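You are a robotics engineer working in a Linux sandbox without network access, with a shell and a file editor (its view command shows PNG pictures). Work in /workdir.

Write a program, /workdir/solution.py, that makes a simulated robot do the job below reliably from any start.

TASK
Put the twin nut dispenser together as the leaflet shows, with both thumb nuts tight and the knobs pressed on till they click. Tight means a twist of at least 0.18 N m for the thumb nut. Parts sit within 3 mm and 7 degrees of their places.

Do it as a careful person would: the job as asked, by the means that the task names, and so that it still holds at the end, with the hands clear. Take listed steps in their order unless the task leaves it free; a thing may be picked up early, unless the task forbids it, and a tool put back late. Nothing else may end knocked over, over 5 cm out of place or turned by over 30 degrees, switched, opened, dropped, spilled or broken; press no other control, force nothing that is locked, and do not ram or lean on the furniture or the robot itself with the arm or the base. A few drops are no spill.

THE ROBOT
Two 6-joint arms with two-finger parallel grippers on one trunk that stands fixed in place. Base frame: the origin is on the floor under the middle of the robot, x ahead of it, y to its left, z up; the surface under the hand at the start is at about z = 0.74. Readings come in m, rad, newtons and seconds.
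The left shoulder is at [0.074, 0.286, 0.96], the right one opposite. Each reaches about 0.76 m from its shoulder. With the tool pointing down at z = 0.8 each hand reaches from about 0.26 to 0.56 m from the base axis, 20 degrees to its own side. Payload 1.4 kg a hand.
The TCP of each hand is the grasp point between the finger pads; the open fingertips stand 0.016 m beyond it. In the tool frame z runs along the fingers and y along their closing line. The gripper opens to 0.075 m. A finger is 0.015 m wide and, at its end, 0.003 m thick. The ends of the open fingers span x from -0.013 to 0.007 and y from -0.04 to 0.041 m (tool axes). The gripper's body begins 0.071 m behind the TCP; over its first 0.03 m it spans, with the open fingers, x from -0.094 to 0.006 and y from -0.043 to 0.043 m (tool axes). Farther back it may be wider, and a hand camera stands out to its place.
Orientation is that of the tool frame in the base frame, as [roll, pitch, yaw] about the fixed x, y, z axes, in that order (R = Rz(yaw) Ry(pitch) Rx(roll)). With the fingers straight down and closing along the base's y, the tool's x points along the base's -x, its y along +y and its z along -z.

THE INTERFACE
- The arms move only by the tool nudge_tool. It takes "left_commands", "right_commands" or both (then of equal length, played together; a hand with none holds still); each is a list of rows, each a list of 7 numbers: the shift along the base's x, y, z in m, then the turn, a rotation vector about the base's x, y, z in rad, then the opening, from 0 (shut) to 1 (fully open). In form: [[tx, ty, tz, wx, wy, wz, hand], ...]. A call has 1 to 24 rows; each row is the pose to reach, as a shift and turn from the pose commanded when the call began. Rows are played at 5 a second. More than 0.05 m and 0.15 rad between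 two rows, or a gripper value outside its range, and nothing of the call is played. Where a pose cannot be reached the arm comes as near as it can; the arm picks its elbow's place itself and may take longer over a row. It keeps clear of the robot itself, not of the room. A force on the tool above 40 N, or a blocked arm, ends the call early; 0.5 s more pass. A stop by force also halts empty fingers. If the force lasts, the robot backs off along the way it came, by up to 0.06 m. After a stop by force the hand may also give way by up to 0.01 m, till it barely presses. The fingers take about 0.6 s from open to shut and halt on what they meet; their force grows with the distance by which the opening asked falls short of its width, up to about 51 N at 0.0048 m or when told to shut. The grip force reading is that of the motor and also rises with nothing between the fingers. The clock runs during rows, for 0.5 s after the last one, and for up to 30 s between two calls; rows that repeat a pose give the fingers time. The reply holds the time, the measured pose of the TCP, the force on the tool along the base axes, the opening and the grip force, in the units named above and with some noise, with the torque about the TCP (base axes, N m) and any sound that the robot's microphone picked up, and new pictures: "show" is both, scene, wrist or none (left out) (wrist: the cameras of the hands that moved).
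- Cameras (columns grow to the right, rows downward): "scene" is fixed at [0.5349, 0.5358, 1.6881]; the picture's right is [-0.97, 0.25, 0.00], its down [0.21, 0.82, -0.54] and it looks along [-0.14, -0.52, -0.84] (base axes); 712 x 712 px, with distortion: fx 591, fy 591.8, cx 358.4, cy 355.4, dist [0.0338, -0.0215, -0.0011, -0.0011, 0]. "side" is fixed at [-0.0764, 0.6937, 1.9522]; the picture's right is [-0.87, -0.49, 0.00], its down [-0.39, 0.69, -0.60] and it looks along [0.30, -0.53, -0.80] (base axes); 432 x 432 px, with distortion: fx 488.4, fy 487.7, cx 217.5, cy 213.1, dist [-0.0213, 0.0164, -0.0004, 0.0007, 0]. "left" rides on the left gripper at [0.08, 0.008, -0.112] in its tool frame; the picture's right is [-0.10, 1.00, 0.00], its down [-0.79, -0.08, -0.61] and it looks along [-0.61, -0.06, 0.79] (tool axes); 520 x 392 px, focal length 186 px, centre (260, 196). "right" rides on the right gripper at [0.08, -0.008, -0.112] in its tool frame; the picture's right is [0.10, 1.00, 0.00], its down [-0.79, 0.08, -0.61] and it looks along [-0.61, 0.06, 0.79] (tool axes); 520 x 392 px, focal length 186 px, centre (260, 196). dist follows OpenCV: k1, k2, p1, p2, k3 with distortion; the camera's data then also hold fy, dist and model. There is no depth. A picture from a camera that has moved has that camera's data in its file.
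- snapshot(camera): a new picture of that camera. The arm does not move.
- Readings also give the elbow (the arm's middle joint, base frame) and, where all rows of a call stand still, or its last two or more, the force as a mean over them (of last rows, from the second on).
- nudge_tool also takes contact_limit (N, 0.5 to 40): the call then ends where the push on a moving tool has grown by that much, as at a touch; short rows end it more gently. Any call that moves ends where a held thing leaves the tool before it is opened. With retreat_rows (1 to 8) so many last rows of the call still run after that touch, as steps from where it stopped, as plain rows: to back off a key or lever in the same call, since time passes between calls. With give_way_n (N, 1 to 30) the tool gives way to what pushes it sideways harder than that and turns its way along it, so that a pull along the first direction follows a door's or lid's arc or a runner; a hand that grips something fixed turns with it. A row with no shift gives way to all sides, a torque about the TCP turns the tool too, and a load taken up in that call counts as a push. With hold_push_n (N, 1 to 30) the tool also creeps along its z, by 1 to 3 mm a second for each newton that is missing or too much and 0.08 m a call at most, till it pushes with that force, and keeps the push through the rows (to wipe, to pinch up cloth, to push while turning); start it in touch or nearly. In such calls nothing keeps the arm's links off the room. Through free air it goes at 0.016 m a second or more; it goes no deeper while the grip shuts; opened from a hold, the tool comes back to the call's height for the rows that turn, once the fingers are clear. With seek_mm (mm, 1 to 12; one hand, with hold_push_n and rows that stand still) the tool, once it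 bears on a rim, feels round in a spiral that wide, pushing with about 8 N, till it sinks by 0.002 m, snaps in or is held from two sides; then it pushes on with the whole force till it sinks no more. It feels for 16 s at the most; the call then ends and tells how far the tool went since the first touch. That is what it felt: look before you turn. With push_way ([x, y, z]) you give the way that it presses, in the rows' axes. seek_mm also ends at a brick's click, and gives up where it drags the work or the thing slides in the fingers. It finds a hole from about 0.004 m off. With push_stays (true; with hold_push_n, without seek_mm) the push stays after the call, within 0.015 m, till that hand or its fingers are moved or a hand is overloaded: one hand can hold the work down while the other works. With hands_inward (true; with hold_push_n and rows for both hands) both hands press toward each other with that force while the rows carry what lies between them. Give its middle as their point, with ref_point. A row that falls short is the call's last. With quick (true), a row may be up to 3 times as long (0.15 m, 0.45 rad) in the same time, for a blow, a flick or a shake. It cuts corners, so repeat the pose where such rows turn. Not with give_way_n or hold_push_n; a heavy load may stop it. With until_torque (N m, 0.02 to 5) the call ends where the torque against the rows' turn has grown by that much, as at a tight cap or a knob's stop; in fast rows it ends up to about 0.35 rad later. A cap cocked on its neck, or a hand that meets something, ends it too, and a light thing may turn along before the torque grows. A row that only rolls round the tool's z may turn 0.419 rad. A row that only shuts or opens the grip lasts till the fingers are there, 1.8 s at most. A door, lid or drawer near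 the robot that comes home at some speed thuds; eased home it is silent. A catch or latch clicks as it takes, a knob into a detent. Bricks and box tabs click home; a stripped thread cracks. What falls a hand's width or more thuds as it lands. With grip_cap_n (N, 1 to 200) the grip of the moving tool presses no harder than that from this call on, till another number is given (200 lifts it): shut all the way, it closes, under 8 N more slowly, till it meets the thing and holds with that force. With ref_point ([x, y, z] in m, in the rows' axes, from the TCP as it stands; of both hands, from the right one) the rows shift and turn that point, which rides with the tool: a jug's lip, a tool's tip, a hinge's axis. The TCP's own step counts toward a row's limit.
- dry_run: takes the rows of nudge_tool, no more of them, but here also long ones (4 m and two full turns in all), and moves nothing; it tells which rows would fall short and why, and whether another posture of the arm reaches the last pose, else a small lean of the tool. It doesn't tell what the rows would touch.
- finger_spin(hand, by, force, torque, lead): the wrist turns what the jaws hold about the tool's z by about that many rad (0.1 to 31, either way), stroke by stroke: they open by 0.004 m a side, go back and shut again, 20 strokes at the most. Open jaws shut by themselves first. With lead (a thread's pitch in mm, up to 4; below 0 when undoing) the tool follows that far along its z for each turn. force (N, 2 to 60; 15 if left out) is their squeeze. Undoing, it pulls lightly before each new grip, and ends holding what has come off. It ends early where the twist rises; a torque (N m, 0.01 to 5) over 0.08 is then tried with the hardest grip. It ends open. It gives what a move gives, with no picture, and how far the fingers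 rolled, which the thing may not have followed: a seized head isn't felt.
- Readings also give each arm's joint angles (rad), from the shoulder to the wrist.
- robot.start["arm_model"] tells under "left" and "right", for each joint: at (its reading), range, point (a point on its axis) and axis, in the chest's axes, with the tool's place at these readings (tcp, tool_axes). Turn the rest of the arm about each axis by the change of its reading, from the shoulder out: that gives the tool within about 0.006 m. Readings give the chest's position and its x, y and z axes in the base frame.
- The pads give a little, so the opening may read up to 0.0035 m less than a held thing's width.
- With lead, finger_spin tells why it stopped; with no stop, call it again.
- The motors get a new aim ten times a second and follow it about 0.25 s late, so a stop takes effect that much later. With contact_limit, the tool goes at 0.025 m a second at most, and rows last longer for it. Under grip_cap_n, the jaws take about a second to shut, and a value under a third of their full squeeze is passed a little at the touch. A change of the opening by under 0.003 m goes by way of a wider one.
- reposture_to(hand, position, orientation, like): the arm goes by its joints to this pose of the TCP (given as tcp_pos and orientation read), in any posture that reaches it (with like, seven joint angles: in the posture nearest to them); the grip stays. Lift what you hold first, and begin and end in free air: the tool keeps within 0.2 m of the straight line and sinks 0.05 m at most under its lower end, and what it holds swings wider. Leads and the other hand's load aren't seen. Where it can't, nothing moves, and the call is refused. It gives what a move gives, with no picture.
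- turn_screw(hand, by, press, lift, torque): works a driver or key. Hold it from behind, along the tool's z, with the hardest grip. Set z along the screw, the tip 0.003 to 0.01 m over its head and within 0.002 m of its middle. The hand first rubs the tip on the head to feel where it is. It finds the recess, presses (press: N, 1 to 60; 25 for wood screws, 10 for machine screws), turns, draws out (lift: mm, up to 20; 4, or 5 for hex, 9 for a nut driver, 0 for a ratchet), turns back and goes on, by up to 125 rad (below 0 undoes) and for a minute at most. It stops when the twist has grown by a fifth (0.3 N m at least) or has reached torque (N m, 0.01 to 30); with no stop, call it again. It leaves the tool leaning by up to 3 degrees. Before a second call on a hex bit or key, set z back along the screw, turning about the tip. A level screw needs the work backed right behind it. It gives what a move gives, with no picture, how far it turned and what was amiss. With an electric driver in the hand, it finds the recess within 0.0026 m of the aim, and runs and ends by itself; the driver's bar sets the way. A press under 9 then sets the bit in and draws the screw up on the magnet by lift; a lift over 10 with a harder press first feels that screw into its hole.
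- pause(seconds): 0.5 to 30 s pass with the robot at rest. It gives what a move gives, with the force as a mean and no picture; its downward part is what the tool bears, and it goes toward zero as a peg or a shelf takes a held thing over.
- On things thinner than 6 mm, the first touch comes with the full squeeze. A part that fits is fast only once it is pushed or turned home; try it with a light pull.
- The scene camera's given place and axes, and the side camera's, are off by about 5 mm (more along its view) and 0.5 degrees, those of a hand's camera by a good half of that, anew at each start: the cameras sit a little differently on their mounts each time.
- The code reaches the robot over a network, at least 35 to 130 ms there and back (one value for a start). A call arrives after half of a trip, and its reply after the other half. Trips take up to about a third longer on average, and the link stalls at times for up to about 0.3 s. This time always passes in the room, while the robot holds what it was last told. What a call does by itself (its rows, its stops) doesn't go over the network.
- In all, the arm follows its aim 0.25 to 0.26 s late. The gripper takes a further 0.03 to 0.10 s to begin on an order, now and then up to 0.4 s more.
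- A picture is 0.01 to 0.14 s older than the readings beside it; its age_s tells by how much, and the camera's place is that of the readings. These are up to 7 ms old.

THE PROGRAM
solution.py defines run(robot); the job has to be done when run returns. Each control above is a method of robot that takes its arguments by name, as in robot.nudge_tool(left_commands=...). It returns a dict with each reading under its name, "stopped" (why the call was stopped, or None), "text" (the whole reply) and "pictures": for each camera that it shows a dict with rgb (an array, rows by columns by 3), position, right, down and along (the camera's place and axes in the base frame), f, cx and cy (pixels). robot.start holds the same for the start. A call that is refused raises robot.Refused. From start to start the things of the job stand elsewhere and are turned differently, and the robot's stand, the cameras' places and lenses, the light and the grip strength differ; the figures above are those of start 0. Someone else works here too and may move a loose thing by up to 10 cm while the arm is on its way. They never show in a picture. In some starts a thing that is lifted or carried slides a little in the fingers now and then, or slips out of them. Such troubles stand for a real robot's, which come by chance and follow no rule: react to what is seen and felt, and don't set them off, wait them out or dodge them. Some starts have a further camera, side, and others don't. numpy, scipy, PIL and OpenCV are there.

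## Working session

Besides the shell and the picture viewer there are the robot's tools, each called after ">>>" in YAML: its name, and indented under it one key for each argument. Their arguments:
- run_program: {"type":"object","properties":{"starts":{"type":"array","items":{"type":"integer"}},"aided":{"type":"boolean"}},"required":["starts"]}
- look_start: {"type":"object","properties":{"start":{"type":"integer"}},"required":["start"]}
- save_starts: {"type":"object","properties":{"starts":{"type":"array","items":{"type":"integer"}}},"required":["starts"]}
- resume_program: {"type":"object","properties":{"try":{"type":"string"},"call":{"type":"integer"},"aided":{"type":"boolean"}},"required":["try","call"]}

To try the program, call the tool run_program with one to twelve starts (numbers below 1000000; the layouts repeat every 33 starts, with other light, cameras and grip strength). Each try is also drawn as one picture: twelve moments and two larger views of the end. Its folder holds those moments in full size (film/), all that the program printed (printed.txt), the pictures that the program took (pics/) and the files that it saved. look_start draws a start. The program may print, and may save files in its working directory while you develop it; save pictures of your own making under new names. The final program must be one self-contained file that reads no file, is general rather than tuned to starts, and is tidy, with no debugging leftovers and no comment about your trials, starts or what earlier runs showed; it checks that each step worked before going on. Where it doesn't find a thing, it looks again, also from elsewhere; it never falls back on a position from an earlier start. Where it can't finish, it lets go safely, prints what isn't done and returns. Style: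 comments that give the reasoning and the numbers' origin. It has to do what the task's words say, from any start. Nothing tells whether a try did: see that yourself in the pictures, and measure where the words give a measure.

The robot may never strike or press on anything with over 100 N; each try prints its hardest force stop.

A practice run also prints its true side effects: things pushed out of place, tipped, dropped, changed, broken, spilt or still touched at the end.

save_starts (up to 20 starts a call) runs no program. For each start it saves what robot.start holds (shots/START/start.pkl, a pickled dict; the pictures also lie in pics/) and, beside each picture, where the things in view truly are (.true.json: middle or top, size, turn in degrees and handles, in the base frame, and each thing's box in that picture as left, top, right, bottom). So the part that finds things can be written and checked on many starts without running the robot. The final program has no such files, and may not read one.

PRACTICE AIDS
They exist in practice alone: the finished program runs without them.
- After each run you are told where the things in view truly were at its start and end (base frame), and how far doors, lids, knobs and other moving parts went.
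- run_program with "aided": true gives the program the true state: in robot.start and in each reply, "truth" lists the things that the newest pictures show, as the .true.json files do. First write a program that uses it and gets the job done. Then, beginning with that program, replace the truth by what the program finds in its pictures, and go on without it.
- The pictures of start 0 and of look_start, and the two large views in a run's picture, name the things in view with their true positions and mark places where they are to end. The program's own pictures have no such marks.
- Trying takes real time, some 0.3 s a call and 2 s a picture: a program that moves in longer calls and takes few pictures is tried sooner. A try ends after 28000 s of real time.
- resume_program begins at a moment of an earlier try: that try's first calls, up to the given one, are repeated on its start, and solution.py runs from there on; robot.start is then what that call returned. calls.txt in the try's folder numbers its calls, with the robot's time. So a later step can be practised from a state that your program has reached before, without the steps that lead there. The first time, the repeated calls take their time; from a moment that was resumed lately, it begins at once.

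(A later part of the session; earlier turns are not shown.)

View /workdir/v/a.png

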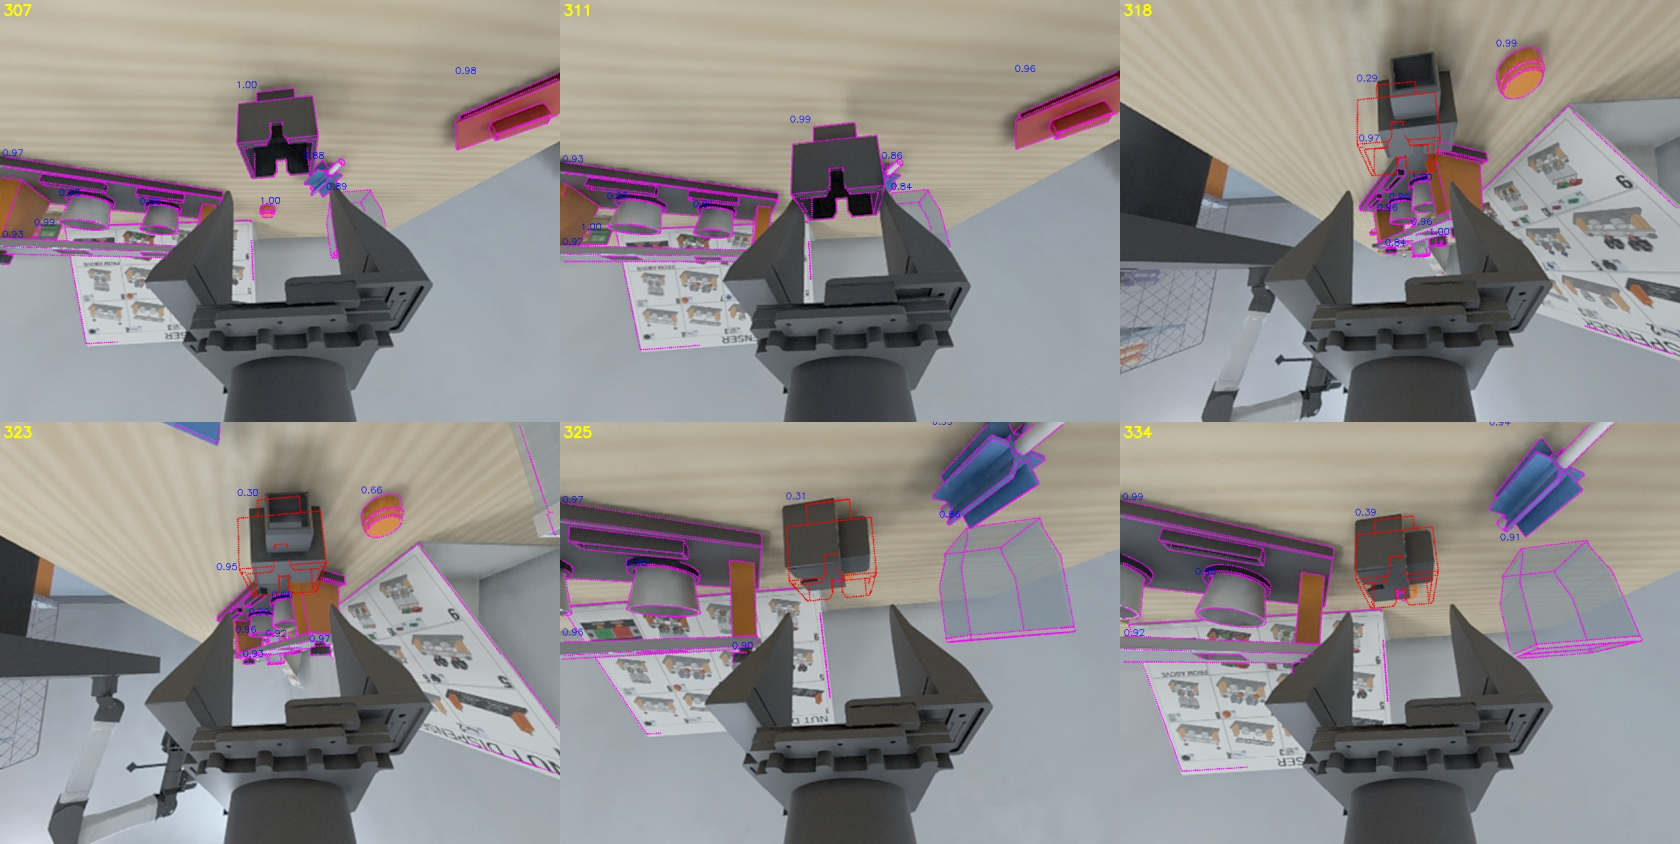

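```bash
cd /workdir; wc -l src/*.py dev/*.py; nproc; free -g; cat src/10_geom.py src/20_parts.py
```

```text
   194 src/10_geom.py
   107 src/20_parts.py
   260 src/25_arm.py
   365 src/30_vision.py
   131 src/35_search.py
   192 src/40_world.py
   273 src/50_plan.py
   187 src/60_motion.py
    94 src/65_eyes.py
   270 src/70_hands.py
   228 src/80_job.py
    23 dev/an.py
    18 dev/armerr.py
    29 dev/armfit.py
    72 dev/ba.py
    88 dev/base.py
    16 dev/colplot.py
    37 dev/colstat.py
    25 dev/core.py
    50 dev/e25.py
    11 dev/ed.py
    29 dev/eng.py
    26 dev/ent.py
    66 dev/est.py
     6 dev/estp.py
    90 dev/ex.py
    52 dev/fingerfit.py
    23 dev/fit1.py
    51 dev/harness.py
    10 dev/jd.py
    34 dev/kin.py
    10 dev/kp.py
    17 dev/lag.py
     4 dev/lag2.py
    11 dev/lag3.py
    27 dev/looks.py
    13 dev/mk_layouts.py
    59 dev/mock.py
    61 dev/models0.py
    16 dev/mont.py
   176 dev/old_geom.py
   212 dev/old_vision.py
    12 dev/plot.py
     9 dev/pv.py
    10 dev/rd.py
   117 dev/refit.py
    11 dev/replay.py
     8 dev/show.py
    24 dev/slides.py
    14 dev/summ.py
    23 dev/t_block.py
    18 dev/t_cam.py
     9 dev/t_cls.py
    20 dev/t_cmd.py
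    14 dev/t_est.py
    21 dev/t_find.py
    30 dev/t_hold.py
    10 dev/t_leaf.py
    10 dev/t_leaf2.py
     6 dev/t_leaf3.py
    42 dev/t_plan.py
    11 dev/t_plat.py
    18 dev/t_rack.py
    22 dev/t_survey.py
    15 dev/t_top.py
     8 dev/t_v.py
    20 dev/t_zoom.py
    20 dev/truth.py
    16 dev/view.py
    14 dev/z.py
     7 dev/zz.py
  4222 total
2
               total        used        free      shared  buff/cache   available
Mem:               3           0           3           0           0           3
Swap:              0           0           0
import cv2
import numpy as np
from scipy.spatial import KDTree
from scipy.spatial.transform import Rotation

MM = 0.001
DEG = np.pi / 180
EX, EY, EZ = np.eye(3)
TABLE = 0.74
# Materials. VAGUE hides what is behind it but has no edges that could be trusted.
NOTHING, VAGUE, BLACK, ORANGE, METAL, WHITE, BLUE, RED, GREEN, CLEAR, WOOD, YELLOW = range(12)


# ------------------------------------------------------------------ rigid motions

def rot(vector):
    return cv2.Rodrigues(np.asarray(vector, float).reshape(3, 1))[0]


def rotvec(matrix):
    return Rotation.from_matrix(matrix).as_rotvec()


def frame(p=(0, 0, 0), R=None):
    T = np.eye(4)
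    T[:3, 3] = p
    if R is not None:
        T[:3, :3] = R
    return T


def turned(vector):
    return frame(R=rot(vector))


def at(x, y, z):
    return frame(np.array([x, y, z]) * MM)


def planar(x, y, z, yaw):
    return frame((x, y, z), rot(yaw * EZ))


def inverse(T):
    return frame(-T[:3, :3].T @ T[:3, 3], T[:3, :3].T)


def apply(T, points):
    """The points moved by T, which may be a stack of poses."""
    points = np.asarray(points, float)
    shift = T[..., :3, 3] if points.ndim == 1 else T[..., None, :3, 3]
    return points @ np.swapaxes(T[..., :3, :3], -1, -2) + shift


def hinge(axis, angle, place=(0, 0, 0)):
    """Poses at a place, turned about axis 0, 1 or 2 by each of the angles."""
    i, j = (axis + 1) % 3, (axis + 2) % 3
    T = np.tile(frame(place), np.shape(angle) + (1, 1))
    T[..., i, i] = T[..., j, j] = np.cos(angle)
    T[..., j, i] = np.sin(angle)
    T[..., i, j] = -T[..., j, i]
    return T


def adjoint(T):
    """Takes a small step (shift, turn) in T's own axes to the same motion about the outer origin."""
    A = np.kron(np.eye(2), T[:3, :3])
    A[:3, 3:] = np.cross(T[:3, 3], T[:3, :3].T).T
    return A


def stepped(step):
    return frame(step[:3], rot(step[3:]))


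def step_of(T):
    return np.r_[T[:3, 3], rotvec(T[:3, :3])]


def shifted(T, shift):
    return frame(shift) @ T


def nudged(T, step):
    """T shifted by step[:3] and turned about its own origin by step[3:], both in the outer axes."""
    return frame(T[:3, 3] + step[:3], rot(step[3:]) @ T[:3, :3])


def difference(A, B):
    """The step that nudges B onto A."""
    return np.r_[A[:3, 3] - B[:3, 3], rotvec(A[:3, :3] @ B[:3, :3].T)]


def yaw_of(T):
    return np.arctan2(T[1, 0], T[0, 0])


def wrap(angle, period=2 * np.pi):
    return (angle + period / 2) % period - period / 2


def norm(v):
    return float(np.linalg.norm(v))


def ramp(x, zero, one):
    return np.clip((x - zero) / (one - zero), 0, 1)


def spread(shift, turn):
    """Six standard deviations from millimetres and degrees, each one number or three."""
    return np.r_[np.broadcast_to(shift, 3) * MM, np.broadcast_to(turn, 3) * DEG]


# ------------------------------------------------------------------ meshes (given in mm)

def circle(r, z, x=0, y=0, n=24):
    a = (np.arange(n) / n - 1 / 8) * 2 * np.pi
    return np.c_[x + r * np.cos(a), y + r * np.sin(a), np.full(n, z)]


def rectangle(w, d, z, x=0, y=0, n=4):
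    corners = np.array([[1, -1], [1, 1], [-1, 1], [-1, -1], [1, -1]]) * [w / 2, d / 2] + [x, y]
    t = np.arange(n) * 4 / n
    return np.c_[np.interp(t, range(5), corners[:, 0]), np.interp(t, range(5), corners[:, 1]), np.full(n, z)]


def loft(stuff, *rings, tube=False):
    """A solid skinned over rings that run up its outside (and, for a tube, down its inside)."""
    n, m = len(rings[0]), len(rings)
    faces = []
    for k in range(m if tube else m - 1):
        a, b = k * n, (k + 1) % m * n
        for i in range(n):
            j = (i + 1) % n
            faces += [(a + i, a + j, b + j), (a + i, b + j, b + i)]
    if not tube:
        top = (m - 1) * n
        for i in range(1, n - 1):
            faces += [(0, i + 1, i), (top, top + i, top + i + 1)]
    return np.vstack(rings), np.array(faces), stuff


def block(stuff, x0, x1, y0, y1, z0, z1):
    return loft(stuff, *[rectangle(x1 - x0, y1 - y0, z, (x0 + x1) / 2, (y0 + y1) / 2) for z in (z0, z1)])


def lathe(stuff, profile, x=0, n=24, tube=False):
    return loft(stuff, *[circle(r, z, x, n=n) for r, z in profile], tube=tube)


def stack(stuff, profile, x=0, y=0, tube=False):
    return loft(stuff, *[rectangle(w, d, z, x, y) for w, d, z in profile], tube=tube)


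def placed(solid, T):
    return apply(T, solid[0]), solid[1], solid[2]


class Mesh:
    """A union of solids, with the edges that can show in a picture."""

    def __init__(self, *solids):
        starts = np.cumsum([0] + [len(s[0]) for s in solids])
        self.points = np.vstack([s[0] for s in solids]) * MM
        self.faces = np.vstack([s[1] + k for s, k in zip(solids, starts)])
        self.stuff = np.concatenate([np.full(len(s[1]), s[2]) for s in solids])
        a, b, c = self.points[self.faces].transpose(1, 0, 2)
        self.normals = np.cross(b - a, c - a)
        self.normals /= np.linalg.norm(self.normals, axis=1, keepdims=True) + 1e-18
        sides = {}
        for f, (i, j, k) in enumerate(self.faces.tolist()):
            for pair in (i, j), (j, k), (k, i):
                sides.setdefault((min(pair), max(pair)), []).append(f)
        edges = np.array([(*pair, *fs) for pair, fs in sides.items() if len(fs) == 2])
        bend = np.einsum("ij,ij->i", self.normals[edges[:, 2]], self.normals[edges[:, 3]])
        self.edges = edges[bend < 0.9995]
        # Gentler bends are facets of a round surface: they show only as its outline.
        self.sharp = bend[bend < 0.9995] < np.cos(24 * DEG)
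        self.low, self.high = self.points.min(0), self.points.max(0)

    def specks(self, count):
        """Points spread as evenly as can be over the surface, and their materials."""
        random = np.random.default_rng(0)
        corners = self.points[self.faces]
        area = np.linalg.norm(np.cross(corners[:, 1] - corners[:, 0], corners[:, 2] - corners[:, 0]), axis=1)
        area *= np.where(self.stuff == VAGUE, 1e-9, 1)
        faces = random.choice(len(area), 30 * count, p=area / area.sum())
        points = np.einsum("ij,ijk->ik", random.dirichlet((1, 1, 1), len(faces)), corners[faces])
        chosen, apart = [], np.linalg.norm(points - points.mean(0), axis=1) + 1
        for _ in range(count):
            chosen.append(apart.argmax())
            apart = np.minimum(apart, np.linalg.norm(points - points[chosen[-1]], axis=1))
        return points[chosen], self.stuff[faces[chosen]]


# ------------------------------------------------------------------ the kit
# Sizes are in mm, measured by fitting these models to pictures of the kit. Each part's axes are those that it
# has in the finished dispenser, seen from the front: x to the right, y to the back, z up from its underside.

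ALONG_Y = turned(-90 * DEG * EX)
STUD, STATION = 118, 48
DECK, POST_TOP, PLATE_TOP, STUD_TOP = 16, 88, 98, 110


def stand_solids():
    yield stack(BLACK, [(269.5, 112, 3.5), (269.5, 112, DECK - 1.2), (267, 109.5, DECK)], 0, -11.6)
    for s in -1, 1:
        yield stack(ORANGE, [(22, 72, DECK), (22, 52, POST_TOP)], s * STUD)
        yield lathe(METAL, [(3, POST_TOP), (3, STUD_TOP - 1), (2, STUD_TOP)], s * STUD, n=16)
        yield lathe(BLACK, [(27.5, DECK), (27.5, 22.7), (23.4, 22.7), (23.4, DECK)], s * STATION, tube=True)
        yield stack(BLACK, [(61, 11, DECK), (61, 11, 26), (57, 7, 26), (57, 7, DECK)], s * STATION, -57, True)


def plate_solids():
    for s in -1, 1:
        yield loft(METAL, *[rectangle(85, 54, z, s * 42.5) for z in (0, 9.8)],
                   *[rectangle(33.2, 33.2, z, s * STATION) for z in (9.8, 0)], tube=True)
        yield loft(METAL, *[rectangle(46, 54, z, s * 108, n=16) for z in (0, 9.8)],
                   *[circle(3.6, z, s * STUD, n=16) for z in (9.8, 0)], tube=True)


def housing_solids():
    yield stack(BLACK, [(27, 27, 0), (31.8, 31.8, 2), (31.8, 31.8, 23), (57.8, 47.8, 23), (57.8, 47.8, 36)])
    yield block(VAGUE, -25, 25, -20, 20, 36, 37)
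    # The notched walls, section by section; their top is chamfered on the outside.
    top = [(-28.9, 61.4), (-27.4, 63.3), (-7.7, 63.3), (-6.6, 61.4), (-4.31, 57.2), (-4.3, 45.8)]
    sections = [np.array([(x, 19.9, 36), (x, 23.9, 36), (x, 23.9, min(z - 0.01, 61.4)), (x, 22.4 if z > 62 else 23.9, z),
                          (x, 19.9, z)]) for x, z in top + [(-x, z) for x, z in top[::-1]]]
    side = [rectangle(w, 39.8, z, 24.9 + w / 2) for w, z in ((4, 36), (4, 61.4), (2.5, 63.3))]
    for T in hinge(2, [0, np.pi]):
        yield placed(loft(BLACK, *sections), T)
        yield placed(loft(BLACK, *side), T)


def wheel_solids():
    """The wheel's origin is on its shaft, in the middle of the vanes."""
    solids = [lathe(WHITE, [(2.8, -44.7), (4.1, -43.2), (4.1, -18.2)], n=16), lathe(WHITE, [(4.1, 18.2), (4.1, 27.2)], n=16),
              lathe(BLUE, [(7.8, -18.2), (7.8, 18.2)], n=16)]
    solids += [placed(block(BLUE, -19.8, 19.8, -1.3, 1.3, -18.2, 18.2), turned(k * 60 * DEG * EZ)) for k in range(3)]
    return [placed(solid, ALONG_Y) for solid in solids]


def hopper_solids():
    yield stack(CLEAR, [(64.8, 54.2, 0), (64.8, 54.2, 7.3), (85.5, 55.3, 39.4), (85.5, 55.3, 103.8)])
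    yield stack(WHITE, [(85.8, 55.4, 103.8), (85.8, 55.4, 108.1), (85, 54.6, 108.1), (85, 54.6, 103.8)], tube=True)


def lid_solids(colour):
    yield stack(colour, [(74, 43.6, 0), (78.2, 47.8, 2), (78.2, 47.8, 8.5), (87.5, 56.7, 8.5), (87.5, 56.7, 11.8),
                         (35, 12.8, 11.8), (35, 12.8, 26.7), (33.4, 11.2, 27.7)])


def ticket_solids(colour):
    yield block(colour, -27.1, 27.1, -1.7, 1.7, 0, 42)
    yield block(YELLOW, 1.2, 23.7, -1.75, 0, 15.5, 37.2)


def leaflet_solids():
    """An A3 sheet that leans back by 30 degrees, and the foot that it stands on."""
    yield placed(block(WHITE, -210, 210, 0, 3, 0, 298), hinge(0, -30 * DEG, (0, 0, 2)))
    yield block(VAGUE, -210, 210, 10, 190, 0, 3)
    yield stack(VAGUE, [(300, 170, 3), (300, 10, 200)], 0, 125)


class Kind:
    """A part's shape, and the boxes (x0, x1, y0, y1, z0, z1) that the robot keeps clear of.

    period is the turn about z after which it looks the same (0: it is round); rest is the height of its origin
    where it is laid out."""

    def __init__(self, name, solids, boxes=None, period=360, rest=0):
        self.name, self.solids, self.period, self.rest = name, list(solids), period * DEG, rest * MM
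        self.mesh = Mesh(*self.solids)
        self.boxes = np.array(boxes).reshape(-1, 3, 2) * MM if boxes else np.c_[self.mesh.low, self.mesh.high][None]
        self.middle = (self.mesh.low + self.mesh.high) / 2
        self.radius = norm(self.mesh.high - self.mesh.low) / 2
        self.specks, self.speck_stuff = self.mesh.specks(48)


STAND = Kind("stand", stand_solids(), [
    (-135, 135, -68, 45, 0, 16), (-78, 78, -63, 28, 16, 26), (107, 129, -36, 36, 16, 52), (-129, -107, -36, 36, 16, 52),
    (107, 129, -31, 31, 52, 88), (-129, -107, -31, 31, 52, 88), (115, 121, -3, 3, 88, 110), (-121, -115, -3, 3, 88, 110)])
PLATE = Kind("bridge plate", plate_solids(), period=180)
CUP = Kind("cup", [lathe(WHITE, [(22, 0), (22.4, 8), (27.25, 41.6), (24.7, 41.6), (20, 4)], n=32)], period=0)
NUT = Kind("thumb nut", [lathe(BLACK, [(12.8, 5.4), (12.8, 15.4), (3.2, 15.9), (3.2, 5.4)], tube=True),
                         lathe(WOOD, [(6.9, 0), (6.9, 5.4)], n=16)], period=0)
HOUSING = Kind("housing", housing_solids(), [
    (-15, 15, -15, 15, 0, 23), (-29, 29, -24, 24, 23, 40), (-29, -25, -24, 24, 40, 63), (25, 29, -24, 24, 40, 63),
    (-29, 29, -24, -20, 40, 63), (-29, 29, 20, 24, 40, 63)], 180)
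WHEEL = Kind("paddle wheel", wheel_solids(), [(-20, 20, -19, 19, -18, 18), (-4, 4, -45, 27, -4, 4)], rest=17.8)
KNOB = Kind("knob", [lathe(ORANGE, [(15, 0), (15, 12.1), (13.3, 12.6), (13.3, 17.1), (12.6, 18)])], period=0)
HOPPER = Kind("hopper", hopper_solids(),
              [(-33, 33, -28, 28, 0, 10), (-38, 38, -28, 28, 10, 24), (-43, 43, -28, 28, 24, 108)], 180)
LID_BOXES = [(-38, 38, -23, 23, 0, 8), (-44, 44, -28.5, 28.5, 8, 12), (-17, 17, -6, 6, 12, 27)]
RED_LID = Kind("red lid", lid_solids(RED), LID_BOXES, 180)
GREEN_LID = Kind("green lid", lid_solids(GREEN), LID_BOXES, 180)
RED_TICKET = Kind("red ticket", ticket_solids(RED))
GREEN_TICKET = Kind("green ticket", ticket_solids(GREEN))
RACK = Kind("ticket rack", [block(VAGUE, -77, 77, -18, -3, 0, 18), block(VAGUE, -77, 77, 3, 18, 0, 18)])
LEAFLET = Kind("leaflet", leaflet_solids(), [(-210, 210, 0.577 * z, 190, z, z + 26) for z in range(0, 260, 26)])
```

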